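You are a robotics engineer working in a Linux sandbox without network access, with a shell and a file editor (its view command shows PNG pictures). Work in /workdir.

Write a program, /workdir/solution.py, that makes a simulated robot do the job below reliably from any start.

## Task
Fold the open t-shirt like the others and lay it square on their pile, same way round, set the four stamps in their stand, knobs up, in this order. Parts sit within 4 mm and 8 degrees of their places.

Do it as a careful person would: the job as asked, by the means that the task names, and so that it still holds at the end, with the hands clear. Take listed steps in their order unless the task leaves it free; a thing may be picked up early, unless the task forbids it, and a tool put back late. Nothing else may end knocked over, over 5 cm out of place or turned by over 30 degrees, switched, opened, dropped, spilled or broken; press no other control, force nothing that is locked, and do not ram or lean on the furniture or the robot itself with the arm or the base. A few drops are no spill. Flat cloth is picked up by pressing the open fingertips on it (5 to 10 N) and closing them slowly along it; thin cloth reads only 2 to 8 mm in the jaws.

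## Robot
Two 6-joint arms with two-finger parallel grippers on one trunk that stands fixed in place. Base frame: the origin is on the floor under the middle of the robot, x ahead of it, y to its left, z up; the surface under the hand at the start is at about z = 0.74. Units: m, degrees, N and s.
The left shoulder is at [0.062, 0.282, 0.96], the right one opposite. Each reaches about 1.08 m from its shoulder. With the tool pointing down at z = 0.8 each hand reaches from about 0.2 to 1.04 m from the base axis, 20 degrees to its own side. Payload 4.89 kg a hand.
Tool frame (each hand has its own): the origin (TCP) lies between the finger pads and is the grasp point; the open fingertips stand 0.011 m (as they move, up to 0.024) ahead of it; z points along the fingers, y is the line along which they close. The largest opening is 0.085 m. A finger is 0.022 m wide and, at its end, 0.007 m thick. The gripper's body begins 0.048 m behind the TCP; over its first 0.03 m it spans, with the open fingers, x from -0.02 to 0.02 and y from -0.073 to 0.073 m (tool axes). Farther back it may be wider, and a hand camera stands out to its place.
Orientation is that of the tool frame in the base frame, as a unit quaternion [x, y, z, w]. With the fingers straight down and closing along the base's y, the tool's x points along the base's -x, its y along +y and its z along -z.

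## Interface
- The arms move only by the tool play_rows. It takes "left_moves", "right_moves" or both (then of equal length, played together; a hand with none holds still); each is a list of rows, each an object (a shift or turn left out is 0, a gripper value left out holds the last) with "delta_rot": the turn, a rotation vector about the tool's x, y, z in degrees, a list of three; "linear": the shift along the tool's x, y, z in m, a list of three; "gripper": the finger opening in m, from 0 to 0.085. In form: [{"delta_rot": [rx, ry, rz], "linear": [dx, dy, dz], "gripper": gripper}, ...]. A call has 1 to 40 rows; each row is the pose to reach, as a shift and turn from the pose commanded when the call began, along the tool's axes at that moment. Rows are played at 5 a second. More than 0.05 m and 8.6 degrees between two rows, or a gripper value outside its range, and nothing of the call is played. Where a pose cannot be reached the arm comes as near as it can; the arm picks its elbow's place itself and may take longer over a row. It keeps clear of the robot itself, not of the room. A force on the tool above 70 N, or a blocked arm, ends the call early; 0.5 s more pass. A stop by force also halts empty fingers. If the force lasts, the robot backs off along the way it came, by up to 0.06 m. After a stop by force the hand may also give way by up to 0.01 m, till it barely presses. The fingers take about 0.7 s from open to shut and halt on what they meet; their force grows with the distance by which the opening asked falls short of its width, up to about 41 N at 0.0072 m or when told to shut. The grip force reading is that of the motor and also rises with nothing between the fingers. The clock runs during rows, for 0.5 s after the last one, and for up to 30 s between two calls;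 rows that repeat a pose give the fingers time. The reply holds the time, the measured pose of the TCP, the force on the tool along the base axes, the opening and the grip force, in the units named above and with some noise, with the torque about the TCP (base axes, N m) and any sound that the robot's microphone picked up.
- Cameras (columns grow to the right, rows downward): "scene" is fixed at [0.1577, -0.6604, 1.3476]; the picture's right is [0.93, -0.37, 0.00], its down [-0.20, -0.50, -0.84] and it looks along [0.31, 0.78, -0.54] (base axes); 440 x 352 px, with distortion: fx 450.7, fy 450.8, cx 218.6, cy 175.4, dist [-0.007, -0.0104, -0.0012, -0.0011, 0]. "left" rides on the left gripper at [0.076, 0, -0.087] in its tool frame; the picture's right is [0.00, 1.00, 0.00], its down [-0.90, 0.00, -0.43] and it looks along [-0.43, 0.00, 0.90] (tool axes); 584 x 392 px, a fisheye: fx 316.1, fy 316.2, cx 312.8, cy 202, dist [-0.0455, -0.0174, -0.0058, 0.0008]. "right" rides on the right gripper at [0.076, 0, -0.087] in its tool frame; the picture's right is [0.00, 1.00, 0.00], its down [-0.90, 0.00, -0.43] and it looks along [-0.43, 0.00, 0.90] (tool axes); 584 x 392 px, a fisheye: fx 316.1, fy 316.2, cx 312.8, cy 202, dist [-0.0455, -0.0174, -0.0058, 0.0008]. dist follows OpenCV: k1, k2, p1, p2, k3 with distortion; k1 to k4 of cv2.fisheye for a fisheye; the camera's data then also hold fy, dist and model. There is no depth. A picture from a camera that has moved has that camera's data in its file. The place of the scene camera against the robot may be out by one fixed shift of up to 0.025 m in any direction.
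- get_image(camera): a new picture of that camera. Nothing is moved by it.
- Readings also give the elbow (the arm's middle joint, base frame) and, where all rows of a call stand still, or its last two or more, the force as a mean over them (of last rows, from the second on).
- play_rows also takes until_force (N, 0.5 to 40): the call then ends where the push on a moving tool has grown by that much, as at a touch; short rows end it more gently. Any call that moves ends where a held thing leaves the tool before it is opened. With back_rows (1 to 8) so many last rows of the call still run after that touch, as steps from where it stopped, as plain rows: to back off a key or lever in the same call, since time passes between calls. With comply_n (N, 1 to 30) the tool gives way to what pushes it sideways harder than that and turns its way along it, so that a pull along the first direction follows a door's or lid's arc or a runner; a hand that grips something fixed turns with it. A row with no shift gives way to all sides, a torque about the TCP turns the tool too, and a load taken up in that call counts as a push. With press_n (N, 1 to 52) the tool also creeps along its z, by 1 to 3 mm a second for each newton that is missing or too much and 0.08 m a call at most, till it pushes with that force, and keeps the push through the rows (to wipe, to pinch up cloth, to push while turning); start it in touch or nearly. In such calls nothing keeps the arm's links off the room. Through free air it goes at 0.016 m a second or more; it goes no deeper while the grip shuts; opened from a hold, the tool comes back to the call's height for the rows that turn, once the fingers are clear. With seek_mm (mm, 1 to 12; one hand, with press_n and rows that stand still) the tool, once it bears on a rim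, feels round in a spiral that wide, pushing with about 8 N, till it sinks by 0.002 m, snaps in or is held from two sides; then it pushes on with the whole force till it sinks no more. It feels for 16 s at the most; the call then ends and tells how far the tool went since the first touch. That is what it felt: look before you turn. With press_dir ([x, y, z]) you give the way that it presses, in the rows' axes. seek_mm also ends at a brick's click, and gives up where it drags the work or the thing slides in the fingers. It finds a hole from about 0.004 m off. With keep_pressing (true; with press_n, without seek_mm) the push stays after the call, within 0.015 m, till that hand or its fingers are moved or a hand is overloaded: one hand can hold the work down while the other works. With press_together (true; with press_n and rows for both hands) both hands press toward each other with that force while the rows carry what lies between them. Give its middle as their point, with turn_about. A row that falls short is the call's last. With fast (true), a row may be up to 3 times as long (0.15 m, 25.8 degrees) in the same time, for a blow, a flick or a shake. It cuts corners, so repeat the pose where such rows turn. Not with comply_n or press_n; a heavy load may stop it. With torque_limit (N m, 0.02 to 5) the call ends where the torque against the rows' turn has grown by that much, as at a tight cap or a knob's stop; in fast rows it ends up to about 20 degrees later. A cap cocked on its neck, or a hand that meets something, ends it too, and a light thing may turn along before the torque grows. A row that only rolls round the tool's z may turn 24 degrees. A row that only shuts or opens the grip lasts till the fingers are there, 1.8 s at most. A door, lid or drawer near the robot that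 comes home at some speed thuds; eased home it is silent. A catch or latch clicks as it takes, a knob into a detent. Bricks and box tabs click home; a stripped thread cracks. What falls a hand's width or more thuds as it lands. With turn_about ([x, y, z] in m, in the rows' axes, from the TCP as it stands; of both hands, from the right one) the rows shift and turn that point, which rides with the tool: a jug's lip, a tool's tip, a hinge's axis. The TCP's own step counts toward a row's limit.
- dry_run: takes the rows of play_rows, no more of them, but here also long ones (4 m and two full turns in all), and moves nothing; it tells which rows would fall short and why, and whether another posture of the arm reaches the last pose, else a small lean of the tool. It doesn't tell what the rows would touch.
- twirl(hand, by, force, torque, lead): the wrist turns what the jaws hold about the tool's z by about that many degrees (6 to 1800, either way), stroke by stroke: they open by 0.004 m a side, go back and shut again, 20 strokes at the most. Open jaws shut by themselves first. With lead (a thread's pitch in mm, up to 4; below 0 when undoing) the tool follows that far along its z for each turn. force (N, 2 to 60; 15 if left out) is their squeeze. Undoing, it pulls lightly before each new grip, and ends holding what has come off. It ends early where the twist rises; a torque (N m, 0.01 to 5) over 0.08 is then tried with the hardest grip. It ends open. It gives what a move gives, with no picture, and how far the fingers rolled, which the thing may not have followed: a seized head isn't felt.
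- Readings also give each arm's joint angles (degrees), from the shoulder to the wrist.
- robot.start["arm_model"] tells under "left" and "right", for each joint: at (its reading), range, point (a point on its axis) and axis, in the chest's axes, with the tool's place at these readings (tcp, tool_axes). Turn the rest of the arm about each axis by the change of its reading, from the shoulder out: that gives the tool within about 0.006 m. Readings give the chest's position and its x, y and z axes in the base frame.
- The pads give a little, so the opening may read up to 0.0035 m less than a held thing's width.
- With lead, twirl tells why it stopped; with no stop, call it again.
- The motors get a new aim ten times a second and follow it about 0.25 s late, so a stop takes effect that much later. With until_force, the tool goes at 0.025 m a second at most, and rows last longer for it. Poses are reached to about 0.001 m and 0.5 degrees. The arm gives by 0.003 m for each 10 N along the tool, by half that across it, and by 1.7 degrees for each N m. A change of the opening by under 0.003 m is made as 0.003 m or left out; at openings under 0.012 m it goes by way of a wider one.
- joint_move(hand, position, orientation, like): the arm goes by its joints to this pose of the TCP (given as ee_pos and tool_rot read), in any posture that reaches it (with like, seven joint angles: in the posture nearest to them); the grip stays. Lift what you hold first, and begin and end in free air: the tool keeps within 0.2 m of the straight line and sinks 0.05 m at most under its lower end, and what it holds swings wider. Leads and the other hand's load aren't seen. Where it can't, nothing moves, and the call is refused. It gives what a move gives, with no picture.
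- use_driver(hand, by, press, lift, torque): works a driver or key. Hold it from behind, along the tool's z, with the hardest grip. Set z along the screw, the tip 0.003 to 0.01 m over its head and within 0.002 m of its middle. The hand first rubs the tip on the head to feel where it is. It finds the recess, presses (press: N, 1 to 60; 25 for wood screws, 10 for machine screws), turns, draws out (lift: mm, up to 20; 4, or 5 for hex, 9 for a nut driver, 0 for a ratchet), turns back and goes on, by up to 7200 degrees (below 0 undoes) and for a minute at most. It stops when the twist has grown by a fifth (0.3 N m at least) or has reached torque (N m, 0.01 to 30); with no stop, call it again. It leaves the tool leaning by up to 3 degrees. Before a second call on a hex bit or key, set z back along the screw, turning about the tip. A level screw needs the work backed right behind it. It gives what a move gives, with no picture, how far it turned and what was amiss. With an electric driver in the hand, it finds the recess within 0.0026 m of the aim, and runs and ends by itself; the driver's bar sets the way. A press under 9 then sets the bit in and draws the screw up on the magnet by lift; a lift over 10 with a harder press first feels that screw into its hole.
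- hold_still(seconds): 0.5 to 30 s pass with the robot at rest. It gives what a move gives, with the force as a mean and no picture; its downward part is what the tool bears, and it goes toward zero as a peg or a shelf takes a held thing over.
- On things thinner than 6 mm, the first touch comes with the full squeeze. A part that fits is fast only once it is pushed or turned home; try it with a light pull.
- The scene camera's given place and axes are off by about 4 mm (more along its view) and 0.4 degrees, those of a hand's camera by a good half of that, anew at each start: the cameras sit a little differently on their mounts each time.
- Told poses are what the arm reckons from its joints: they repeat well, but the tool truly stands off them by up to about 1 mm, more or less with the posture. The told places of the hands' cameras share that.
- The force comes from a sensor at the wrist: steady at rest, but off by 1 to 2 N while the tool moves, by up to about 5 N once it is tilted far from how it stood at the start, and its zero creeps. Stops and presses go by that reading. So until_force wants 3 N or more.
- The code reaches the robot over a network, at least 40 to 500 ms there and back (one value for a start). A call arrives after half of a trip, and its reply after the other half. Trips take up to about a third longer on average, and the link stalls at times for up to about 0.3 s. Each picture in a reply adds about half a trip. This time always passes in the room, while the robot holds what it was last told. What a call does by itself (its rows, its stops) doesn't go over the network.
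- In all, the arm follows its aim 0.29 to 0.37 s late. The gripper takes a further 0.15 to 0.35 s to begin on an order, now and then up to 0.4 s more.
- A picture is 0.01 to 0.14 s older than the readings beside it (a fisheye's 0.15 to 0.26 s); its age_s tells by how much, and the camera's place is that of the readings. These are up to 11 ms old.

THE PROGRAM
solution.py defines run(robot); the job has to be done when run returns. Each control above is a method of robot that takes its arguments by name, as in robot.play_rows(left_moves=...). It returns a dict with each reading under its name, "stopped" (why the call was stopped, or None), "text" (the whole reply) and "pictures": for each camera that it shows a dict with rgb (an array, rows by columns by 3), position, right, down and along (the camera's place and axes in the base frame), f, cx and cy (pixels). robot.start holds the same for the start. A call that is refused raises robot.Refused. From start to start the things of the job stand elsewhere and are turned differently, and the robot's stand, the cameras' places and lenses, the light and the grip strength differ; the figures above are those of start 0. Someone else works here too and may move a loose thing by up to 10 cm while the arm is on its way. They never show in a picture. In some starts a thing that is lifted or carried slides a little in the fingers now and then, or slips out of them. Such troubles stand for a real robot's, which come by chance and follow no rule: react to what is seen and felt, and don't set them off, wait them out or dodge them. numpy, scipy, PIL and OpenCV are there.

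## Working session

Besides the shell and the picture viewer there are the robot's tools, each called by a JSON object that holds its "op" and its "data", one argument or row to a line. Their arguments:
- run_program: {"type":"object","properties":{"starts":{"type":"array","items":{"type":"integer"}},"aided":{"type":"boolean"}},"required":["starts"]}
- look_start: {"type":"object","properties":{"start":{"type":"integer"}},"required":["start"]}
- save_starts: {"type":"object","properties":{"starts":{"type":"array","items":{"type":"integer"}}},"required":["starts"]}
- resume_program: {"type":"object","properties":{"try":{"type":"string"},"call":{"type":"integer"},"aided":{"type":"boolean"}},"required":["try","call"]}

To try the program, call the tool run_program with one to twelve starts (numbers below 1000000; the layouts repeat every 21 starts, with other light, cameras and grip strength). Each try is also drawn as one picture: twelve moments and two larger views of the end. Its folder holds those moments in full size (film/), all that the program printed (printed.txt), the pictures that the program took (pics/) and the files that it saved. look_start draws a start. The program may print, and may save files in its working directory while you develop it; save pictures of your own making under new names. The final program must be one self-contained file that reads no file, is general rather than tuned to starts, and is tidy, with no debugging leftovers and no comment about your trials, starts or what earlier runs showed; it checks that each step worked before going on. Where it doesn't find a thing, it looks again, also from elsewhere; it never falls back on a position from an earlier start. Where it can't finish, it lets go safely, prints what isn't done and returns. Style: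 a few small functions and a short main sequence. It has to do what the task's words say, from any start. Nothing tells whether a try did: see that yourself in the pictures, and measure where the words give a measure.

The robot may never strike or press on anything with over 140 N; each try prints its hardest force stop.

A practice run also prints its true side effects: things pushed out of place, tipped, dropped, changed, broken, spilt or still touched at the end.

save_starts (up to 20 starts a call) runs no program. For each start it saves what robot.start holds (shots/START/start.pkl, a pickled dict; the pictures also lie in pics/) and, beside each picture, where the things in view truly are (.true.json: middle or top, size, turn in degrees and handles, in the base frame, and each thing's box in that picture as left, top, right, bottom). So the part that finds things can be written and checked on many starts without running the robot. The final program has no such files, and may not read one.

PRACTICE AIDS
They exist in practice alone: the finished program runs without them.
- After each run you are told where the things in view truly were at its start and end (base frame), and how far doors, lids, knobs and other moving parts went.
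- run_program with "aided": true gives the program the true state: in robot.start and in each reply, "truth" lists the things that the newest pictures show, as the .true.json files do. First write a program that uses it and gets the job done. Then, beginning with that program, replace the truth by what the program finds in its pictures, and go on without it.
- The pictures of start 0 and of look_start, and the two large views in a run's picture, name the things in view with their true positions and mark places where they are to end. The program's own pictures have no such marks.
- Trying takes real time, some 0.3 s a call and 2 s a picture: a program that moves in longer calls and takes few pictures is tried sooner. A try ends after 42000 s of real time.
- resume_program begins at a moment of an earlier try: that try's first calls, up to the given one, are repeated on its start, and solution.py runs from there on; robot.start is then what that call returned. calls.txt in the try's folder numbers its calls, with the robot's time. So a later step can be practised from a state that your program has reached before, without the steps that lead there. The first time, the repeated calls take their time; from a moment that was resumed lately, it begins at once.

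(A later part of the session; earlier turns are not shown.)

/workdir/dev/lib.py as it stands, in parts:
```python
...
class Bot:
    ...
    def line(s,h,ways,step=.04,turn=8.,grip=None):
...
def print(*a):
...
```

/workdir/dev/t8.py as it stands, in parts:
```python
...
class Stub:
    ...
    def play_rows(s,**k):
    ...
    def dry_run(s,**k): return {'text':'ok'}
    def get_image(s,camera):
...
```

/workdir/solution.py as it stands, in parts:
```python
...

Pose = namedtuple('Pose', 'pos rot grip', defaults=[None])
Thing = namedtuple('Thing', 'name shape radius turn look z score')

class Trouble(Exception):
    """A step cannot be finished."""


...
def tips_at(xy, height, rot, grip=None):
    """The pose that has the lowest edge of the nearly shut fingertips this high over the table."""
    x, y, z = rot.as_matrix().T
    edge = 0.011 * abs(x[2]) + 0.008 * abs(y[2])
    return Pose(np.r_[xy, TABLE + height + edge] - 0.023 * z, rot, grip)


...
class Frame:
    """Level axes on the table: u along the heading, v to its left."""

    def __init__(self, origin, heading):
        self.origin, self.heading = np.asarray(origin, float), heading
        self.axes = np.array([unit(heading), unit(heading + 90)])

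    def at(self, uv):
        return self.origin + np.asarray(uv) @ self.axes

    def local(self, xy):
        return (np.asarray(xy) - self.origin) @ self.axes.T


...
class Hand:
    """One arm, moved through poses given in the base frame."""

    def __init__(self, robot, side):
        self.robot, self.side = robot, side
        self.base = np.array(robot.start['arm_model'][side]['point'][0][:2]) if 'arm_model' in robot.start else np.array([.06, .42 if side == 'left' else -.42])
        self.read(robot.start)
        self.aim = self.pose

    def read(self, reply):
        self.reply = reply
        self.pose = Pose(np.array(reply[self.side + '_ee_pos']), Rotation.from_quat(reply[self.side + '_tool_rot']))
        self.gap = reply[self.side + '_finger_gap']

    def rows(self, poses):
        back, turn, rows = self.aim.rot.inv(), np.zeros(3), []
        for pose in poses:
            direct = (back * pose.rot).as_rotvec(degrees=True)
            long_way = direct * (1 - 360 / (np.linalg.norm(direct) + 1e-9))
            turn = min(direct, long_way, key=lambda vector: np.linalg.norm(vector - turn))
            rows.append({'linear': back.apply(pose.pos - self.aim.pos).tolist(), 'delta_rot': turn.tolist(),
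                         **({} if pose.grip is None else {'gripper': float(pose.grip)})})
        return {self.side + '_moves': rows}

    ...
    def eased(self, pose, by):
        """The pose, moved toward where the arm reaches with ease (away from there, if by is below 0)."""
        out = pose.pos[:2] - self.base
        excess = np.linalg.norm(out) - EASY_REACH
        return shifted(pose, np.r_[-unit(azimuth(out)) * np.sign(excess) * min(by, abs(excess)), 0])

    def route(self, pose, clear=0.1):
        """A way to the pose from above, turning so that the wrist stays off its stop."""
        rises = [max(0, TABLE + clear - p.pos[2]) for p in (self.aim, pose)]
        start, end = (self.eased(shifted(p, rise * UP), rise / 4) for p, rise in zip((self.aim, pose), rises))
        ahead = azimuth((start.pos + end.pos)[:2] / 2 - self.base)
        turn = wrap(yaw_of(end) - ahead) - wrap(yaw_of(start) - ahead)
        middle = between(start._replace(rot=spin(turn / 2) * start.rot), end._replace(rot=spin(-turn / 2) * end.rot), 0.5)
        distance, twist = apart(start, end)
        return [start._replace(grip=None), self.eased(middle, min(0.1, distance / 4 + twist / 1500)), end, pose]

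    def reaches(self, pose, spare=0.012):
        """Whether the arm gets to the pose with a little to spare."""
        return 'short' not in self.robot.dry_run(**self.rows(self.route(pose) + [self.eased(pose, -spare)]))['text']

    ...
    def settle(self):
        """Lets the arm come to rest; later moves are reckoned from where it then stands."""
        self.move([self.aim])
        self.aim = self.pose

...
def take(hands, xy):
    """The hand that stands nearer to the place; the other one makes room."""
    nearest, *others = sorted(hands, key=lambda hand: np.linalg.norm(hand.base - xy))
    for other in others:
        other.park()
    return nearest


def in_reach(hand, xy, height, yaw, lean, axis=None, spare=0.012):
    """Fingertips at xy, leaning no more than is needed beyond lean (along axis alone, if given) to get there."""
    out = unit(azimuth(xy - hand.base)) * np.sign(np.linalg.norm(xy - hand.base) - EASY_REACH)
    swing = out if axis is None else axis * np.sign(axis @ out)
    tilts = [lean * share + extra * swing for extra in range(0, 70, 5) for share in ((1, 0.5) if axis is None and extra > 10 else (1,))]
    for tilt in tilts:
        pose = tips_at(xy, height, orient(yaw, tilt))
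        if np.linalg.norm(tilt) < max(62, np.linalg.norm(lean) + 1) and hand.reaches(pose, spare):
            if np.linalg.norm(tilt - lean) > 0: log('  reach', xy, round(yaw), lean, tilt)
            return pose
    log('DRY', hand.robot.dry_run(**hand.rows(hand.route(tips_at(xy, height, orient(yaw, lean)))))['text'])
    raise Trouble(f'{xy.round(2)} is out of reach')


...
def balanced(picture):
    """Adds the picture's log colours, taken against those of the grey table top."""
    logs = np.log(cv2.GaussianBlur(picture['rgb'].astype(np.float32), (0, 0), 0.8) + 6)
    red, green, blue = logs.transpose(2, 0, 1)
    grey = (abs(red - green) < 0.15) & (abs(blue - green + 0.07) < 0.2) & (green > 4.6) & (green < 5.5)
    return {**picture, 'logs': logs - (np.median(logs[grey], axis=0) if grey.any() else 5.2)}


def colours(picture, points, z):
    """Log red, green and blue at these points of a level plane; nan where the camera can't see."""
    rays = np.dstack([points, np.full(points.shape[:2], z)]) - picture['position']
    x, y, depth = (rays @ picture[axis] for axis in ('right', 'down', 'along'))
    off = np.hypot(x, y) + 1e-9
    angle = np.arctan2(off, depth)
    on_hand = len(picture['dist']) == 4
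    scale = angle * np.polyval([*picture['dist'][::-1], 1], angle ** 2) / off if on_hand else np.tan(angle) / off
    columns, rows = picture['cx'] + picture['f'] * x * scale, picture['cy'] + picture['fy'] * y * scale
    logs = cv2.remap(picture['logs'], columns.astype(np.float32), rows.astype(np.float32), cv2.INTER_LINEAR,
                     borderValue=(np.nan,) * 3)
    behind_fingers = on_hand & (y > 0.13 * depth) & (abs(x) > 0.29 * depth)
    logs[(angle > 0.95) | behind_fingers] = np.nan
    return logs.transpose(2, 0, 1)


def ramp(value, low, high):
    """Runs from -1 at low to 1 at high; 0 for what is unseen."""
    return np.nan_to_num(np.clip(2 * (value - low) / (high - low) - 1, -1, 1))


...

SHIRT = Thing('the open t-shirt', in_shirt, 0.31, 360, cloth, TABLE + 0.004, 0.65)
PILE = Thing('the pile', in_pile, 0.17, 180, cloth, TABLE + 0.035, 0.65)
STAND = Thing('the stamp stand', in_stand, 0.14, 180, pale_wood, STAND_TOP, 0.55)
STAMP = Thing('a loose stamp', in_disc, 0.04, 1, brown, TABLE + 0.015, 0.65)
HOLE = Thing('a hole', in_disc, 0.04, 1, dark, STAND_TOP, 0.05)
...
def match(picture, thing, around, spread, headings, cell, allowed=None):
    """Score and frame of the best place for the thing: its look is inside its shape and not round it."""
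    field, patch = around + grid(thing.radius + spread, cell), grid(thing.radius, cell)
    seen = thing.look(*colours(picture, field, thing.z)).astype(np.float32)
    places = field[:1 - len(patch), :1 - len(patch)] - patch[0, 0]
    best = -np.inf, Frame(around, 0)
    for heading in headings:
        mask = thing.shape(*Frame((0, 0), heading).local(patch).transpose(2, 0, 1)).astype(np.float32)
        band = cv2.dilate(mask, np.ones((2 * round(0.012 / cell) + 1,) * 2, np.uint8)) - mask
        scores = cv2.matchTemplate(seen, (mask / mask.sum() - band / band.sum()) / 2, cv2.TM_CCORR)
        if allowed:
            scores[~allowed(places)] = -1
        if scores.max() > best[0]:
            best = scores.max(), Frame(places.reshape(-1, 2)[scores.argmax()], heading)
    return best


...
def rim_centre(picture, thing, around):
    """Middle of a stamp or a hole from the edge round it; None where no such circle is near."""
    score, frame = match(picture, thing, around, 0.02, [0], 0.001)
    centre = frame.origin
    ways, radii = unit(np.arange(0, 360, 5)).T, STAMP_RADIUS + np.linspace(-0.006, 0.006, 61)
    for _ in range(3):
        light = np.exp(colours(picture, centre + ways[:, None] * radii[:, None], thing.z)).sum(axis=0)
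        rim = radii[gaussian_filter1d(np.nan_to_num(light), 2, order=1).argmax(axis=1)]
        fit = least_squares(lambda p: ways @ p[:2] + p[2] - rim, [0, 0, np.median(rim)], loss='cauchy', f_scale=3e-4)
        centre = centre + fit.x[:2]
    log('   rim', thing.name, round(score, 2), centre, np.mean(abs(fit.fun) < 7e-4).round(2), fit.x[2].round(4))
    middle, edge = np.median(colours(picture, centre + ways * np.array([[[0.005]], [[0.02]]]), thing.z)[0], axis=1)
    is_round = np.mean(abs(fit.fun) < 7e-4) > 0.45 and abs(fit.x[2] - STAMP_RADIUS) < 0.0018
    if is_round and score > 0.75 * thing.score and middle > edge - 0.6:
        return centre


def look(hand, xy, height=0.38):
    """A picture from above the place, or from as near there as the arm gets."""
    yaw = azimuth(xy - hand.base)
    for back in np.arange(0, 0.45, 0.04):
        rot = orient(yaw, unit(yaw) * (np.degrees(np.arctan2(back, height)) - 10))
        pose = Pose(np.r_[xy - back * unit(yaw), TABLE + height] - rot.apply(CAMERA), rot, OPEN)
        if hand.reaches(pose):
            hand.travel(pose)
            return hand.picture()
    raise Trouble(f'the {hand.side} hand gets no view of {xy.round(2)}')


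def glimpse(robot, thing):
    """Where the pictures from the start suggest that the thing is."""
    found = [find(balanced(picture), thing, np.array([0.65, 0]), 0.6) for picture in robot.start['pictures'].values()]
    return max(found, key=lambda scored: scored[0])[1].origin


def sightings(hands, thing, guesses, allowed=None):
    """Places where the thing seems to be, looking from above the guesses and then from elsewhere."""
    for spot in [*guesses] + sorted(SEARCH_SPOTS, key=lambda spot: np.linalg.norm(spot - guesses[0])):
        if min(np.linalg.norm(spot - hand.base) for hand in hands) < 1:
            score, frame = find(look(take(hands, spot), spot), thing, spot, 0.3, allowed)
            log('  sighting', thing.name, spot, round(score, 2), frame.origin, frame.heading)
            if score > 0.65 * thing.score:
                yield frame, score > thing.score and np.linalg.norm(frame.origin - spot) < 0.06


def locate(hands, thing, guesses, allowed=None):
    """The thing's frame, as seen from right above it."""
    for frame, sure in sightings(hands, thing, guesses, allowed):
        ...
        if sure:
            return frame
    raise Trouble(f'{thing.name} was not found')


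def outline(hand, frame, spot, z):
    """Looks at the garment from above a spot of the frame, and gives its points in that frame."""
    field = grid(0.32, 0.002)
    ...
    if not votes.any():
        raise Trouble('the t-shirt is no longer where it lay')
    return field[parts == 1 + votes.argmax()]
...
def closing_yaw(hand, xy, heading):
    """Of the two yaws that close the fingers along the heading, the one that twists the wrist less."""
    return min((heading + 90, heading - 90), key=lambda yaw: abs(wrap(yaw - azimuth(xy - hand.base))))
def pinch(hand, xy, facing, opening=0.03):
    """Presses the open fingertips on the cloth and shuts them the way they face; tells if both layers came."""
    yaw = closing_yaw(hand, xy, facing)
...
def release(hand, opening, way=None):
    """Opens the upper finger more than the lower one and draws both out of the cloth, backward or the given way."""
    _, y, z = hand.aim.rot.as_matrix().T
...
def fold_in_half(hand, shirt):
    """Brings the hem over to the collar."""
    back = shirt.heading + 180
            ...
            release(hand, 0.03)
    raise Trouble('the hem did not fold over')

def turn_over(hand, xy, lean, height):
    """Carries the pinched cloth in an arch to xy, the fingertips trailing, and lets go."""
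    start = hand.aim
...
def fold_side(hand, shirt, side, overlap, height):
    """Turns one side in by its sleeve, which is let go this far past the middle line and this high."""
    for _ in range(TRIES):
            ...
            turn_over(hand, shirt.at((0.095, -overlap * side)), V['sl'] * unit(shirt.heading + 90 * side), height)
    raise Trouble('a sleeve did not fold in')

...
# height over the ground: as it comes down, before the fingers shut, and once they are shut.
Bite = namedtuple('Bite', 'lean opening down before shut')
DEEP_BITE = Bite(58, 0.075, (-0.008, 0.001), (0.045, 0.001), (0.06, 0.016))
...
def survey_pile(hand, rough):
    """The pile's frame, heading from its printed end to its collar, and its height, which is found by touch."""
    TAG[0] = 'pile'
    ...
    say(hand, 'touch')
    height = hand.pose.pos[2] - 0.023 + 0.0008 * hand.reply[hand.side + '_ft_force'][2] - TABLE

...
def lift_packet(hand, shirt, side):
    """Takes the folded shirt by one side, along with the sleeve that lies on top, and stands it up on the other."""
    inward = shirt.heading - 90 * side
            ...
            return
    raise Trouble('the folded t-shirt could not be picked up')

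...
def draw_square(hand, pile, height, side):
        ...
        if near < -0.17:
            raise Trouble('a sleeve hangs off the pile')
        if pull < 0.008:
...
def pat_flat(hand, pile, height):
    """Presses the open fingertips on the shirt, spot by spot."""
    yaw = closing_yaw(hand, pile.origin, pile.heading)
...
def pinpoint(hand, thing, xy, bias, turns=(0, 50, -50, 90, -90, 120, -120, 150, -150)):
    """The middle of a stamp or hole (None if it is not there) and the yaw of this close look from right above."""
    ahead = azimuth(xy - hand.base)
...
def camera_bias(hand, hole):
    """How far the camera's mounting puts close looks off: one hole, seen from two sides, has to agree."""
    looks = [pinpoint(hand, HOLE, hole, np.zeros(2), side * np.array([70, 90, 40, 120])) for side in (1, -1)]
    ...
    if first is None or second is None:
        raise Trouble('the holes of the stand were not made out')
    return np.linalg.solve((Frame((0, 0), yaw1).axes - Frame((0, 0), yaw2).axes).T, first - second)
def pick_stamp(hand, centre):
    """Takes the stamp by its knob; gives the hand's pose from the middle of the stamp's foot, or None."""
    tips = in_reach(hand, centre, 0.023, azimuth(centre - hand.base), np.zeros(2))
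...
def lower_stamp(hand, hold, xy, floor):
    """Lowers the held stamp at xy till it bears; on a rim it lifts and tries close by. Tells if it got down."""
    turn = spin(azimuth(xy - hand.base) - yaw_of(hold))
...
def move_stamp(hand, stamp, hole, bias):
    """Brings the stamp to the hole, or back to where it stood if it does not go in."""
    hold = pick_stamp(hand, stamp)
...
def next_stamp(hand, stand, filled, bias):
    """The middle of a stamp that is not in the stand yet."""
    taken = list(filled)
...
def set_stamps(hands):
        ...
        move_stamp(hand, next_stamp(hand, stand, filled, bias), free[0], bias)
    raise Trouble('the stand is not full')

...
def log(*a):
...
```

```bash
cd /workdir; cat > dev/final.py <<'E'
"""Folds a t-shirt on to its pile, then sets four stamps in their stand. Metres, degrees and newtons."""
from collections import namedtuple

import cv2
import numpy as np
from scipy.ndimage import binary_fill_holes, gaussian_filter1d
from scipy.optimize import least_squares
from scipy.spatial.transform import Rotation, Slerp

TABLE = 0.74
OPEN = 0.085
EASY_REACH = 0.55
TRIES = 5
UP = np.array([0.0, 0.0, 1.0])
UPRIGHT = np.zeros(2)
CAMERA = np.array([0.076, 0, -0.087])
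SEARCH_SPOTS = [np.array([x, y]) for x in (0.45, 0.75) for y in (-0.6, -0.2, 0.2, 0.6)]

# The outline of half a t-shirt: along it from the hem to the neck, and out from its middle line.
HALF_SHIRT = np.array([(-0.22, 0), (-0.22, 0.166), (0.04, 0.169), (0.025, 0.206), (0.117, 0.259),
                       (0.186, 0.142), (0.228, 0.056), (0.215, 0.001)])
HALF_PILE = np.array([0.107, 0.088])
STAMP_RADIUS = 0.0233
KNOB_TOP = TABLE + 0.046
STAND_TOP = TABLE + 0.018
HOLE_FLOOR = TABLE + 0.006
PITCH = 0.056
HOLES = np.array([(PITCH * (i - 1.5), 0) for i in range(4)])

Pose = namedtuple('Pose', 'pos rot grip', defaults=[None])
Thing = namedtuple('Thing', 'name shape radius turn look z score')


class Trouble(Exception):
    """A step cannot be finished."""


# ---------------------------------------------------------------- geometry

def unit(degrees):
    return np.array([np.cos(np.radians(degrees)), np.sin(np.radians(degrees))])


def azimuth(vector):
    return np.degrees(np.arctan2(vector[1], vector[0]))


def wrap(degrees):
    return (degrees + 180) % 360 - 180


def spin(degrees):
    return Rotation.from_euler('z', degrees, degrees=True)


def orient(yaw, lean=UPRIGHT):
    """Fingers down, turned by yaw, their tips swung by the level vector lean."""
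    swing = Rotation.from_rotvec([lean[1], -lean[0], 0], degrees=True)
    return swing * Rotation.from_euler('yz', [180, yaw], degrees=True)


def yaw_of(pose):
    x, y, _, _ = pose.rot.as_quat()
    return wrap(2 * azimuth([y, -x]))


def tips_at(xy, height, rot):
    """The pose that has the lowest edge of the nearly shut fingertips this high over the table."""
    x, y, z = rot.as_matrix().T
    edge = 0.011 * abs(x[2]) + 0.008 * abs(y[2])
    return Pose(np.r_[xy, TABLE + height + edge] - 0.023 * z, rot)


def apart(a, b):
    return np.linalg.norm(a.pos - b.pos), np.degrees((a.rot.inv() * b.rot).magnitude())


def between(a, b, share):
    turn = Slerp([0, 1], Rotation.concatenate([a.rot, b.rot]))
    return Pose(a.pos + (b.pos - a.pos) * share, turn(share), b.grip)


def shifted(pose, shift, grip=None):
    return Pose(pose.pos + shift, pose.rot, pose.grip if grip is None else grip)


class Frame:
    """Level axes on the table: u along the heading, v to its left."""

    def __init__(self, origin, heading):
        self.origin, self.heading = np.asarray(origin, float), heading
        self.axes = np.array([unit(heading), unit(heading + 90)])

    def at(self, uv):
        return self.origin + np.asarray(uv) @ self.axes

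    def local(self, xy):
        return (np.asarray(xy) - self.origin) @ self.axes.T


# ---------------------------------------------------------------- moving

class Hand:
    """One arm, moved through poses given in the base frame."""

    def __init__(self, robot, side):
        self.robot, self.side = robot, side
        self.base = np.array(robot.start['arm_model'][side]['point'][0][:2])
        self.read(robot.start)
        self.aim = self.pose

    def read(self, reply):
        self.pose = Pose(np.array(reply[self.side + '_ee_pos']), Rotation.from_quat(reply[self.side + '_tool_rot']))
        self.gap, self.load = reply[self.side + '_finger_gap'], reply[self.side + '_ft_force'][2]

    def rows(self, poses):
        back, turn, rows = self.aim.rot.inv(), np.zeros(3), []
        for pose in poses:
            direct = (back * pose.rot).as_rotvec(degrees=True)
            long_way = direct * (1 - 360 / (np.linalg.norm(direct) + 1e-9))
            turn = min(direct, long_way, key=lambda vector: np.linalg.norm(vector - turn))
            rows.append({'linear': back.apply(pose.pos - self.aim.pos).tolist(), 'delta_rot': turn.tolist(),
                         **({} if pose.grip is None else {'gripper': float(pose.grip)})})
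        return {self.side + '_moves': rows}

    def play(self, poses, **options):
        """One call; tells whether it got to its last pose."""
        try:
            reply = self.robot.play_rows(**self.rows(poses), **options)
        except self.robot.Refused:
            reply = {**self.robot.hold_still(seconds=0.5), 'stopped': 'refused'}
        self.read(reply)
        miss, twist = apart(self.pose, poses[-1])
        arrived = not reply['stopped'] and miss <= 0.008 and twist <= 4
        self.aim = Pose(*poses[-1][:2]) if arrived and 'press_n' not in options else self.pose
        return arrived

    def move(self, ways, step=0.045, **options):
        """Passes through the poses; tells whether it got to the last."""
        poses = []
        for a, b in zip([self.aim] + ways, ways):
            distance, turn = apart(a, b)
            count = int(max(distance / step, turn / 8.4)) + 1
            poses += [between(a, b, (i + 1) / count) for i in range(count)]
        return all(self.play(poses[first:first + 40], **options) for first in range(0, len(poses), 40))

    def go(self, ways, **options):
        if not self.move(ways, **options):
            raise Trouble(f'the {self.side} hand was stopped on its way')

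    def eased(self, pose, by):
        """The pose, moved toward where the arm reaches with ease (away from there, if by is below 0)."""
        out = pose.pos[:2] - self.base
        excess = np.linalg.norm(out) - EASY_REACH
        return shifted(pose, np.r_[-unit(azimuth(out)) * np.sign(excess) * min(by, abs(excess)), 0])

    def route(self, pose, clear=0.1):
        """A way to the pose from above, turning so that the wrist stays off its stop."""
        rises = [max(0, TABLE + clear - p.pos[2]) for p in (self.aim, pose)]
        start, end = (self.eased(shifted(p, rise * UP), rise / 4) for p, rise in zip((self.aim, pose), rises))
        ahead = azimuth((start.pos + end.pos)[:2] / 2 - self.base)
        half_turn = spin((wrap(yaw_of(end) - ahead) - wrap(yaw_of(start) - ahead)) / 2)
        middle = between(start._replace(rot=half_turn * start.rot), end._replace(rot=half_turn.inv() * end.rot), 0.5)
        distance, twist = apart(start, end)
        return [start._replace(grip=None), self.eased(middle, min(0.1, distance / 4 + twist / 1500)), end, pose]

    def reaches(self, pose, spare=0.012):
        """Whether the arm gets to the pose with a little to spare."""
        return 'short' not in self.robot.dry_run(**self.rows(self.route(pose) + [self.eased(pose, -spare)]))['text']

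    def travel(self, pose, clear=0.1):
        self.go(self.route(pose, clear))

    def park(self):
        pose = Pose(np.r_[self.base * (1, 1.3) + (0.38, 0), TABLE + 0.3], orient(0))
        if apart(self.aim, pose)[0] > 0.02:
            self.travel(pose)

    def settle(self):
        """Lets the arm come to rest; later moves are reckoned from where it then stands."""
        self.move([self.aim])
        self.aim = self.pose

    def picture(self):
        self.settle()
        return balanced(self.robot.get_image(camera=self.side)['pictures'][self.side])


def take(hands, xy):
    """The hand that stands nearer to the place; the other one makes room."""
    nearest, *others = sorted(hands, key=lambda hand: np.linalg.norm(hand.base - xy))
    park_all(others)
    return nearest


def park_all(hands):
    for hand in hands:
        hand.park()


def in_reach(hand, xy, height, yaw, lean=UPRIGHT, axis=None, spare=0.012):
    """Fingertips at xy, leaning no more than is needed beyond lean (along axis alone, if given) to get there."""
    out = unit(azimuth(xy - hand.base)) * np.sign(np.linalg.norm(xy - hand.base) - EASY_REACH)
    swing = out if axis is None else axis * np.sign(axis @ out)
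    for extra in range(0, 70, 5):
        for share in (1, 0.5) if axis is None and extra > 10 else (1,):
            tilt = lean * share + extra * swing
            pose = tips_at(xy, height, orient(yaw, tilt))
            if np.linalg.norm(tilt) < 62 and hand.reaches(pose, spare):
                return pose
    raise Trouble(f'{xy.round(2)} is out of reach')


def closing_yaw(hand, xy, heading):
    """Of the two yaws that close the fingers along the heading, the one that twists the wrist less."""
    return min((heading + 90, heading - 90), key=lambda yaw: abs(wrap(yaw - azimuth(xy - hand.base))))


def let_go(hand):
    hand.move([shifted(hand.aim, 0, 0.055)])
    hand.move([shifted(hand.aim, 0.05 * UP)])


# ---------------------------------------------------------------- seeing

def balanced(picture):
    """Adds the picture's log colours, taken against those of the grey table top."""
    logs = np.log(cv2.GaussianBlur(picture['rgb'].astype(np.float32), (0, 0), 0.8) + 6)
    red, green, blue = logs.transpose(2, 0, 1)
    grey = (abs(red - green) < 0.15) & (abs(blue - green + 0.07) < 0.2) & (green > 4.6) & (green < 5.5)
    return {**picture, 'logs': logs - (np.median(logs[grey], axis=0) if grey.any() else 5.2)}


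def colours(picture, points, z):
    """Log red, green and blue at these points of a level plane; nan where the camera can't see."""
    rays = np.dstack([points, np.full(points.shape[:2], z)]) - picture['position']
    x, y, depth = (rays @ picture[axis] for axis in ('right', 'down', 'along'))
    off = np.hypot(x, y) + 1e-9
    angle = np.arctan2(off, depth)
    on_hand = len(picture['dist']) == 4
    scale = angle * np.polyval([*picture['dist'][::-1], 1], angle ** 2) / off if on_hand else np.tan(angle) / off
    columns, rows = picture['cx'] + picture['f'] * x * scale, picture['cy'] + picture['fy'] * y * scale
    logs = cv2.remap(picture['logs'], columns.astype(np.float32), rows.astype(np.float32), cv2.INTER_LINEAR,
                     borderValue=(np.nan,) * 3)
    behind_fingers = on_hand & (y > 0.13 * depth) & (abs(x) > 0.29 * depth)
    logs[(angle > 0.95) | behind_fingers] = np.nan
    return logs.transpose(2, 0, 1)


def ramp(value, low, high):
    """Runs from -1 at low to 1 at high; 0 for what is unseen."""
    return np.nan_to_num(np.clip(2 * (value - low) / (high - low) - 1, -1, 1))


def blue_dye(red, green, blue):
    return ramp(np.minimum(blue - np.maximum(red, green), blue + 1.8), 0.18, 0.3)


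def cloth(*logs):
    dye = blue_dye(*logs)
    return np.where(binary_fill_holes(dye > 0.5), 1, dye)


def pale_wood(red, green, blue):
    around = cv2.blur(np.nan_to_num(red).clip(-0.5, 0.5), (len(red) // 12,) * 2)
    return np.where((blue < -1.6) & (red < -1.5), 1, ramp(red - around, -0.04, 0.08))


def brown(red, green, blue):
    return ramp(red - green - 0.05 * green.clip(-1, 0), 0.03, 0.2)


def dark(red, green, blue):
    return -np.nan_to_num(red)


def in_shirt(u, v):
    inside = np.zeros(u.shape, bool)
    for (u0, v0), (u1, v1) in zip(HALF_SHIRT, HALF_SHIRT[1:]):
        inside ^= ((v0 <= abs(v)) != (v1 <= abs(v))) & (u < u0 + (u1 - u0) * (abs(v) - v0) / (v1 - v0))
    return inside


def in_pile(u, v):
    return (abs(u) < HALF_PILE[0]) & (abs(v) < HALF_PILE[1])


def in_stand(u, v):
    return (abs(u) < 0.116) & (abs(v) < 0.032) & (np.hypot(u % PITCH - PITCH / 2, v) > STAMP_RADIUS)


def in_disc(u, v):
    return np.hypot(u, v) < STAMP_RADIUS


SHIRT = Thing('the open t-shirt', in_shirt, 0.31, 360, cloth, TABLE + 0.004, 0.65)
PILE = Thing('the pile', in_pile, 0.17, 180, cloth, TABLE + 0.035, 0.65)
STAND = Thing('the stamp stand', in_stand, 0.14, 180, pale_wood, STAND_TOP, 0.55)
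STAMP = Thing('a loose stamp', in_disc, 0.04, 1, brown, TABLE + 0.015, 0.65)
HOLE = Thing('a hole', in_disc, 0.04, 1, dark, STAND_TOP, 0.05)


def grid(half, cell):
    steps = np.arange(-round(half / cell), round(half / cell) + 1) * cell
    return np.dstack(np.meshgrid(steps, steps, indexing='ij'))


def match(picture, thing, around, spread, headings, cell, allowed=None):
    """Score and frame of the best place for the thing: its look is inside its shape and not round it."""
    field, patch = around + grid(thing.radius + spread, cell), grid(thing.radius, cell)
    seen = thing.look(*colours(picture, field, thing.z)).astype(np.float32)
    places = field[:1 - len(patch), :1 - len(patch)] - patch[0, 0]
    best = -np.inf, Frame(around, 0)
    for heading in headings:
        mask = thing.shape(*Frame((0, 0), heading).local(patch).transpose(2, 0, 1)).astype(np.float32)
        band = cv2.dilate(mask, np.ones((2 * round(0.012 / cell) + 1,) * 2, np.uint8)) - mask
        scores = cv2.matchTemplate(seen, (mask / mask.sum() - band / band.sum()) / 2, cv2.TM_CCORR)
        if allowed:
            scores[~allowed(places)] = -1
        if scores.max() > best[0]:
            best = scores.max(), Frame(places.reshape(-1, 2)[scores.argmax()], heading)
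    return best


def find(picture, thing, around, spread, allowed=None):
    _, rough = match(picture, thing, around, spread, range(0, thing.turn, 6), 0.004, allowed)
    return match(picture, thing, rough.origin, 0.006, rough.heading + np.arange(-4, 4.1, 0.5), 0.0015)


def rim_centre(picture, thing, around):
    """Middle of a stamp or a hole from the edge round it; None where no such circle is near."""
    score, frame = match(picture, thing, around, 0.02, [0], 0.001)
    centre = frame.origin
    ways, radii = unit(np.arange(0, 360, 5)).T, STAMP_RADIUS + np.linspace(-0.006, 0.006, 61)
    for _ in range(3):
        light = np.exp(colours(picture, centre + ways[:, None] * radii[:, None], thing.z)).sum(axis=0)
        rim = radii[gaussian_filter1d(np.nan_to_num(light), 2, order=1).argmax(axis=1)]
        fit = least_squares(lambda p: ways @ p[:2] + p[2] - rim, [0, 0, np.median(rim)], loss='cauchy', f_scale=3e-4)
        centre = centre + fit.x[:2]
    middle, edge = np.median(colours(picture, centre + ways * np.array([[[0.005]], [[0.02]]]), thing.z)[0], axis=1)
    is_round = np.mean(abs(fit.fun) < 7e-4) > 0.45 and abs(fit.x[2] - STAMP_RADIUS) < 0.0018
    if is_round and score > 0.75 * thing.score and middle > edge - 0.6:
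        return centre


def look(hand, xy, height=0.38):
    """A picture from above the place, or from as near there as the arm gets."""
    yaw = azimuth(xy - hand.base)
    for back in np.arange(0, 0.45, 0.04):
        rot = orient(yaw, unit(yaw) * (np.degrees(np.arctan2(back, height)) - 10))
        pose = Pose(np.r_[xy - back * unit(yaw), TABLE + height] - rot.apply(CAMERA), rot, OPEN)
        if hand.reaches(pose):
            hand.travel(pose)
            return hand.picture()
    raise Trouble(f'the {hand.side} hand gets no view of {xy.round(2)}')


def glimpse(robot, thing):
    """Where the robot's first pictures suggest that the thing is."""
    found = [find(balanced(picture), thing, np.array([0.65, 0]), 0.6) for picture in robot.start['pictures'].values()]
    return max(found, key=lambda scored: scored[0])[1].origin


def sightings(hands, thing, guesses, allowed=None):
    """Places where the thing seems to be, looking from above the guesses and then from elsewhere."""
    for spot in [*guesses] + sorted(SEARCH_SPOTS, key=lambda spot: np.linalg.norm(spot - guesses[0])):
        if min(np.linalg.norm(spot - hand.base) for hand in hands) < 1:
            score, frame = find(look(take(hands, spot), spot), thing, spot, 0.3, allowed)
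            if score > 0.65 * thing.score:
                yield frame, score > thing.score and np.linalg.norm(frame.origin - spot) < 0.06


def locate(hands, thing, guesses, allowed=None):
    """The thing's frame, as seen from right above it."""
    for frame, sure in sightings(hands, thing, guesses, allowed):
        if not sure:
            score, frame = find(look(take(hands, frame.origin), frame.origin), thing, frame.origin, 0.12, allowed)
            sure = score > thing.score
        if sure:
            return frame
    raise Trouble(f'{thing.name} was not found')


def outline(hand, frame, spot, z):
    """Looks at the garment from above a spot of the frame, and gives its points in that frame."""
    field = grid(0.32, 0.002)
    for height in (0.38, 0.46):
        seen = cloth(*colours(look(hand, frame.at(spot), height), frame.at(field), z))
        _, parts = cv2.connectedComponents((seen > 0).astype(np.uint8))
        votes = np.bincount(parts[np.all(abs(field) < (0.22, 0.08), axis=2)], minlength=2)[1:]
        if votes.max() > 2000:
            return field[parts == 1 + votes.argmax()]
    raise Trouble('the t-shirt is no longer where it lay')


# ---------------------------------------------------------------- folding the t-shirt

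CROSS_FOLD = -0.027
# The hem's way to the collar: share of the distance, height, and lean of the fingers.
HEM_ARCH = [(0.06, 0.04, 15), (0.22, 0.09, 40), (0.45, 0.125, 55), (0.7, 0.125, 60), (0.9, 0.08, 60), (1, 0.04, 55)]


def pinch(hand, xy, facing, opening=0.03):
    """Presses the open fingertips on the cloth and shuts them the way they face; tells if both layers came."""
    yaw = closing_yaw(hand, xy, facing)
    pose = in_reach(hand, xy, 0.005, yaw, UPRIGHT, unit(yaw), 0.004)._replace(grip=opening)
    hand.travel(shifted(pose, 0.02 * UP))
    hand.go([pose])
    creep = np.r_[-0.003 * unit(facing), 0]
    shutting = [shifted(pose, creep * share, opening * (1 - share)) for share in (0.17, 0.34, 0.51, 0.68, 1, 1, 1, 1)]
    hand.move([pose] * 4 + shutting, press_n=7, press_dir=pose.rot.inv().apply(-UP).tolist())
    if 0.0026 < hand.gap < 0.015:
        return True
    hand.move([shifted(hand.aim, 0.004 * UP, opening)] * 2)
    return False


def release(hand, opening, way=None):
    """Opens the upper finger more than the lower one and draws both out of the cloth, backward or the given way."""
    _, y, z = hand.aim.rot.as_matrix().T
    opened = shifted(hand.aim, 0.5 * opening * y * y[2], opening)
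    retreat = -0.035 * z if way is None else np.r_[way, max(0.004, 0.07 * (-z[2] - 0.5))]
    hand.move([opened] * 3 + [shifted(opened, retreat)], step=0.02)


def fold_in_half(hand, shirt):
    """Brings the hem over to the collar."""
    back = shirt.heading + 180
    for _ in range(TRIES):
        points = outline(hand, shirt, (-0.1, 0), TABLE + 0.004)
        hem = points[abs(points[:, 1]) < 0.02, 0].min()
        if hem > CROSS_FOLD - 0.025:
            return
        held = hem + 0.022
        if pinch(hand, shirt.at((held, 0)), back):
            yaw, span = yaw_of(hand.aim), 2 * (CROSS_FOLD - held)
            hand.move([in_reach(hand, shirt.at((held + span * share, 0)), height, yaw, lean * unit(back))
                       for share, height, lean in HEM_ARCH], step=0.03)
            release(hand, 0.03)
    raise Trouble('the hem did not fold over')


def turn_over(hand, xy, lean, height):
    """Carries the pinched cloth in an arch to xy, the fingertips trailing, and lets go."""
    start = hand.aim
    end = in_reach(hand, xy, height, yaw_of(start), lean)
    shares = np.linspace(0, 1, 13)[1:]
    eased = 0.35 * (1 - np.cos(np.pi * shares)) + 0.3 * shares
    hand.move([shifted(between(start, end, e), 0.075 * np.sin(np.pi * s) * UP) for s, e in zip(shares, eased)])
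    release(hand, 0.03)


def fold_side(hand, shirt, side, overlap, height):
    """Turns one side in by its sleeve, which is let go this far past the middle line and this high."""
    for _ in range(TRIES):
        points = outline(hand, shirt, (0.09, 0.12 * side), TABLE + 0.008)
        upper = points[points[:, 0] > 0]
        cuff = upper[(upper[:, 1] * side).argmax()]
        if cuff[1] * side < 0.13:
            return
        if pinch(hand, shirt.at(cuff - (0.015, 0.032 * side)), shirt.heading - 60 * side):
            turn_over(hand, shirt.at((0.095, -overlap * side)), 58 * unit(shirt.heading + 90 * side), height)
    raise Trouble('a sleeve did not fold in')


# ---------------------------------------------------------------- laying it on the pile

# A grip on a folded edge: lean and opening of the fingers, and the lower fingertip's depth past the edge and
# height over the ground: as it comes down, before the fingers shut, and once they are shut.
Bite = namedtuple('Bite', 'lean opening down before shut')
DEEP_BITE = Bite(58, 0.075, (-0.008, 0.001), (0.045, 0.001), (0.06, 0.016))
THIN_BITE = Bite(25, 0.06, (-0.012, 0.006), (-0.008, 0.005), (0.01, 0.009))
THICK_BITE = Bite(25, 0.065, (-0.012, 0.014), (-0.008, 0.013), (0.008, 0.015))
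HANG = 0.12
LAID_WIDTH = 0.147
DRAW_BACK = 0.06
# The way down on to the pile: distance from its end and height, both in hanging lengths, and lean of the fingers.
LAY_DOWN = [(-1.6, 1.1, 0), (-1.15, 1.1, 0), (-0.72, 0.88, 5), (-0.35, 0.62, 12), (-0.1, 0.3, 25), (0, 0.03, 50)]
# The way of a tug: share of the distance, lift, and lean of the fingers.
TUG = [(0.1, 0.015, 42), (0.4, 0.02, 48), (0.8, 0.013, 54), (1, -0.003, 56)]
PATS = [(u, v * way) for u, way in ((0.03, 1), (-0.026, -1), (-0.062, 1)) for v in (-0.072, -0.024, 0.024, 0.072)]


def find_pile(hands, shirt, guesses):
    return locate(hands, PILE, guesses, lambda places: np.linalg.norm(places - shirt.origin, axis=-1) > 0.3)


def survey_pile(hand, rough):
    """The pile's frame, heading from its printed end to its collar, and its height, which is found by touch."""
    picture = look(hand, rough.origin)
    over = in_reach(hand, rough.origin, 0.12, azimuth(rough.origin - hand.base))._replace(grip=0)
    hand.travel(over)
    hand.settle()
    if hand.move([shifted(over, -0.115 * UP)], until_force=3):
        raise Trouble('the pile was not felt')
    height = hand.pose.pos[2] - 0.023 + 0.0008 * hand.load - TABLE

    def dye_behind(heading):
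        spots = rough.origin - 0.05 * unit(heading) + grid(0.04, 0.002)
        return blue_dye(*colours(picture, spots, TABLE + height)).mean()

    headings = min(rough.heading + np.arange(0, 360, 90), key=dye_behind) + np.arange(-8, 8.1, 0.5)
    _, pile = match(picture, PILE._replace(z=TABLE + height - 0.007), rough.origin, 0.025, headings, 0.0015)
    return pile, height


def grip_edge(hand, edge, inward, ground, bite):
    """Pushes one finger against a folded edge, along inward, while the other comes down on it; tells if it holds."""
    yaw = closing_yaw(hand, edge, azimuth(inward))
    rot = in_reach(hand, edge - 0.012 * inward, ground, yaw, bite.lean * inward, inward).rot
    _, y, z = rot.as_matrix().T
    y = y * np.sign(y[:2] @ inward)

    def lower_tip_at(place, opening):
        ahead = np.sqrt(0.057 ** 2 - (opening / 2 - 0.007) ** 2) - 0.033
        tip = np.r_[edge + place[0] * inward, TABLE + ground + place[1] + 0.007 * abs(y[2])]
        return Pose(tip - ahead * z + opening / 2 * y, rot, opening)

    down = lower_tip_at(bite.down, bite.opening)
    hand.travel(shifted(down, 0.03 * UP), clear=ground + 0.1)
    hand.go([shifted(down, 0.01 * UP), down])
    hand.move([lower_tip_at(bite.before, bite.opening)], step=0.01)
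    shutting = np.linspace((*bite.before, bite.opening), (*bite.shut, 0), 9)[1:]
    hand.move([lower_tip_at(stage[:2], stage[2]) for stage in [*shutting, shutting[-1], shutting[-1]]])
    if holds(hand):
        return True
    release(hand, 0.04, -0.02 * inward)
    return False


def holds(hand):
    return 0.002 < hand.gap < 0.028


def edge_pose(hand, xy, height, yaw, lean, out):
    """The held edge at xy, the fingertips trailing by lean, with room to draw them back along out."""
    room = DRAW_BACK * out
    return shifted(in_reach(hand, xy + room, height, yaw, -lean * out, out, 0.004), np.r_[-room, 0])


def lift_packet(hand, shirt, side):
    """Takes the folded shirt by one side, along with the sleeve that lies on top, and stands it up on the other."""
    inward = unit(shirt.heading - 90 * side)
    for _ in range(TRIES):
        points = outline(hand, shirt, (0.1, 0), TABLE + 0.015)
        middle = (points[abs(points[:, 1]) < 0.02, 0].min() + points[:, 0].max()) / 2 + 0.005
        edge = shirt.at((middle, side * (side * points[abs(points[:, 0] - middle) < 0.01, 1]).max()))
        if grip_edge(hand, edge, inward, 0, DEEP_BITE):
            yaw, hinge = yaw_of(hand.aim), edge + (DEEP_BITE.shut[0] + HANG) * inward
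            arc = [in_reach(hand, hinge - HANG * unit(angle)[0] * inward, 0.015 + HANG * unit(angle)[1], yaw,
                            DEEP_BITE.lean * (1 - angle / 90) * inward, inward) for angle in (20, 45, 70, 90)]
            if hand.move(arc, step=0.03) and holds(hand):
                return
            release(hand, 0.04)
    raise Trouble('the folded t-shirt could not be picked up')


def lay_on_pile(hand, shirt, pile, height, side):
    """Turns the packet over like a page on to the pile, well short of its far side."""
    lift_packet(hand, shirt, -side)
    yaw = yaw_of(hand.aim) + pile.heading - shirt.heading
    out, end = unit(pile.heading + 90 * side), pile.at((0.01, -0.008 * side))
    poses = [edge_pose(hand, end + along * HANG * out, height + 0.012 + up * HANG, yaw, lean, out)
             for along, up, lean in LAY_DOWN]
    if not (hand.move(poses[:2], step=0.03) and holds(hand)):
        raise Trouble('the t-shirt did not get to the pile')
    hand.settle()
    hand.move(poses[2:], step=0.03)
    release(hand, 0.04, DRAW_BACK * out)


def tug(hand, pile, height, side, bite, start, end):
    """Takes the far edge at start, or farther in if it is not there, and draws it to end."""
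    out = unit(pile.heading + 90 * side)
    start, end = pile.at(np.multiply([start, end], (1, side)))
    for edge in (start - depth * out for depth in (0, 0.018, 0.036)):
        if grip_edge(hand, edge, -out, height, bite):
            tips, yaw = edge - bite.shut[0] * out, yaw_of(hand.aim)
            hand.move([edge_pose(hand, tips + share * (end - edge), height + bite.shut[1] + lift, yaw, lean, out)
                       for share, lift, lean in TUG], step=0.015)
            release(hand, 0.04, DRAW_BACK * out)
            return
    raise Trouble('the t-shirt could not be drawn square')


def draw_square(hand, pile, height, side):
    """Draws the far edge on by both ends, the near one following by half, till both lie alike over the pile's."""
    for widest in (LAID_WIDTH, np.inf, np.inf):
        points = outline(hand, pile, (0, 0), TABLE + height + 0.02)
        across = side * points[abs(points[:, 0]) < 0.06, 1]
        near, far = across.min(), min(across.max(), across.min() + widest)
        pull = -(near + far) * 2 / 3
        if near < -0.17:
            raise Trouble('a sleeve hangs off the pile')
        if pull < 0.008:
            return
        tug(hand, pile, height, side, THIN_BITE, (0.06, far - 0.008), (0.068, far - 0.008 + pull))
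        tug(hand, pile, height, side, THICK_BITE, (-0.05, far - 0.006 + 0.65 * pull), (-0.05, far - 0.002 + pull))


def pat_flat(hand, pile, height):
    """Presses the open fingertips on the shirt, spot by spot."""
    yaw = closing_yaw(hand, pile.origin, pile.heading)
    spots = [in_reach(hand, pile.at(uv), height + 0.055, yaw)._replace(grip=0.06) for uv in PATS]
    hand.travel(spots[0], clear=height + 0.1)
    for spot in spots:
        hand.move([shifted(spot, -depth * UP) for depth in (0, 0.038, 0.053, 0.053)])
        hand.move([spot])


def check_square(hand, pile, height):
    points = outline(hand, pile, (0, 0), TABLE + height + 0.012)
    if np.any(abs(points) > HALF_PILE + 0.025):
        raise Trouble('the t-shirt sticks out over the pile')


def fold_shirt(hands):
    shirt = locate(hands, SHIRT, [glimpse(hands[0].robot, SHIRT)])
    pile = find_pile(hands, shirt, shirt.at([(0, -0.4), (0, 0.4)]))
    hand, side = take(hands, pile.origin), np.sign(shirt.local(pile.origin)[1])
    shirt = locate([hand], SHIRT, [shirt.origin])
    fold_in_half(hand, shirt)
    fold_side(hand, shirt, -side, overlap=0.03, height=0.035)
    fold_side(hand, shirt, side, overlap=0.054, height=0.04)
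    pile, height = survey_pile(hand, find_pile([hand], shirt, [pile.origin]))
    lay_on_pile(hand, shirt, pile, height, side)
    draw_square(hand, pile, height, side)
    pat_flat(hand, pile, height)
    check_square(hand, pile, height)


# ---------------------------------------------------------------- the stamps

NUDGES = [np.zeros(2)] + [0.0015 * ring * unit(angle) for ring in (1, 2) for angle in range(0, 360, 60 // ring)]


def pinpoint(hand, thing, xy, bias, turns=(0, 50, -50, 90, -90, 120, -120, 150, -150)):
    """The middle of a stamp or hole (None if it is not there) and the yaw of this close look from right above."""
    ahead = azimuth(xy - hand.base)
    for turn in turns:
        rot = orient(ahead + turn, unit(ahead) * max(0, abs(turn) - 90) * 0.45)
        pose = Pose(np.r_[xy - rot.apply(CAMERA - (0.006, 0, 0))[:2], KNOB_TOP + 0.065], rot)
        if hand.reaches(pose):
            hand.travel(pose, clear=0.11)
            centre = rim_centre(hand.picture(), thing, xy)
            return (None if centre is None else centre - Frame((0, 0), ahead + turn).at(bias)), ahead + turn
    return None, None


def camera_bias(hand, stand):
    """How far the camera's mounting puts close looks off: one hole, seen from two sides, has to agree."""
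    for hole in stand.at(HOLES[[1, 2, 0, 3]]):
        looks = [pinpoint(hand, HOLE, hole, np.zeros(2), side * np.array([70, 90, 40, 120])) for side in (1, -1)]
        (first, yaw1), (second, yaw2) = looks
        if first is not None and second is not None:
            return np.linalg.solve((Frame((0, 0), yaw1).axes - Frame((0, 0), yaw2).axes).T, first - second)
    raise Trouble('the holes of the stand were not made out')


def holds_knob(hand):
    return 0.02 < hand.gap < 0.032


def pick_stamp(hand, centre):
    """Takes the stamp by its knob; gives the hand's pose from the middle of the stamp's foot, or None."""
    tips = in_reach(hand, centre, 0.023, azimuth(centre - hand.base))
    pose = shifted(tips, tips.rot.apply([0, 0, 0.012]) * (1, 1, 0), 0.06)
    hand.travel(shifted(pose, 0.03 * UP), clear=0.11)
    hand.settle()
    if hand.move([pose], until_force=8) and hand.move([shifted(pose, 0, 0)]) and holds_knob(hand):
        offset, closing = hand.pose.pos - np.r_[centre, TABLE], unit(yaw_of(hand.pose) + 90)
        return Pose(offset - np.r_[closing * (offset[:2] @ closing), 0], hand.pose.rot)
    let_go(hand)


def lower_stamp(hand, hold, xy, floor):
    """Lowers the held stamp at xy till it bears; on a rim it lifts and tries close by. Tells if it got down."""
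    turn = spin(azimuth(xy - hand.base) - yaw_of(hold))
    down = Pose(turn.apply(hold.pos) + np.r_[xy, floor], turn * hold.rot)
    hand.travel(shifted(down, 0.022 * UP), clear=0.11)
    hand.settle()
    for nudge in NUDGES:
        hand.go([shifted(down, np.r_[nudge, 0.016])])
        hand.move([shifted(down, np.r_[nudge, -0.003])], until_force=8)
        depth = hand.pose.pos[2] - down.pos[2]
        if depth < 0.004 or not holds_knob(hand):
            break
        hand.go([shifted(hand.aim, 0.005 * UP)])
        hand.settle()
    return depth < 0.004


def move_stamp(hand, stamp, hole, bias):
    """Brings the stamp to the hole, or back to where it stood if it does not go in."""
    hold = pick_stamp(hand, stamp)
    if hold is None:
        return
    try:
        hole, _ = pinpoint(hand, HOLE, hole, bias)
        seated = hole is not None and lower_stamp(hand, hold, hole, HOLE_FLOOR)
    except Trouble:
        seated = False
    if not seated and holds_knob(hand):
        lower_stamp(hand, hold, stamp, TABLE)
    let_go(hand)


def next_stamp(hand, stand, filled, bias):
    """The middle of a stamp that is not in the stand yet."""
    taken = list(filled)

    def loose(places):
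        apart_from_taken = np.all([np.linalg.norm(places - place, axis=-1) > 0.035 for place in taken], axis=0)
        return apart_from_taken & (np.linalg.norm(places - stand.origin, axis=-1) < 0.45)

    for frame, _ in sightings([hand], STAMP, [stand.origin], loose):
        centre, _ = pinpoint(hand, STAMP, frame.origin, bias)
        if centre is not None:
            return centre
        taken.append(frame.origin)
    raise Trouble('a stamp was not found standing')


def filled_holes(hand, stand):
    picture = look(hand, stand.origin)
    return np.array([brown(*colours(picture, hole + grid(0.016, 0.002), STAND_TOP + 0.01)).mean() > -0.3
                     for hole in stand.at(HOLES)])


def set_stamps(hands):
    stand = locate(hands, STAND, [glimpse(hands[0].robot, STAND)])
    hand = take(hands, stand.origin)
    bias = camera_bias(hand, stand)
    for _ in range(3 * len(HOLES)):
        stand = locate([hand], STAND, [stand.origin])
        holes, filled = stand.at(HOLES), filled_holes(hand, stand)
        if filled.all():
            return
        move_stamp(hand, next_stamp(hand, stand, holes[filled], bias), holes[~filled][0], bias)
    raise Trouble('the stand is not full')


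# ---------------------------------------------------------------- the job

def set_down(hand):
    """Lowers whatever the hand still holds till it bears, and lets go of it."""
    if holds(hand):
        hand.move([shifted(hand.aim, (TABLE + 0.03 - hand.aim.pos[2]) * UP)], until_force=4)
        let_go(hand)


def run(robot):
    hands = [Hand(robot, 'left'), Hand(robot, 'right')]
    for job, step in (('folding the t-shirt on to its pile', fold_shirt),
                      ('setting the stamps in their stand', set_stamps),
                      ('moving the hands clear', park_all)):
        try:
            step(hands)
        except (Trouble, robot.Refused) as trouble:
            print(f'Not done: {job}; {trouble}.')
            for hand in hands:
                set_down(hand)
E
cp dev/final.py solution.py; awk 'length>120{print FILENAME": "FNR": "length}' solution.py; python3 -m pyflakes solution.py 2>&1 | head; wc -l solution.py; ls shots | tr '\n' ' '; python3 - <<'E'
import pickle,glob
s=pickle.load(open('/workdir/shots/3/start.pkl','rb')); print(list(s.keys()))
E
```

```text
python3.13: No module named pyflakes
762 solution.py
0 1 10 11 12 13 14 15 16 17 18 19 2 20 21 22 23 3 39 4 41 5 6 7 8 9 ['stopped', 'text', 't', 'left_ee_pos', 'left_tool_rot', 'left_ft_force', 'left_moment', 'left_finger_gap', 'left_grip_force', 'left_joint angles', 'left_elbow', 'right_ee_pos', 'right_tool_rot', 'right_ft_force', 'right_moment', 'right_finger_gap', 'right_grip_force', 'right_joint angles', 'right_elbow', 'chest position', 'chest axes', 'pictures', 'arm_model']
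```

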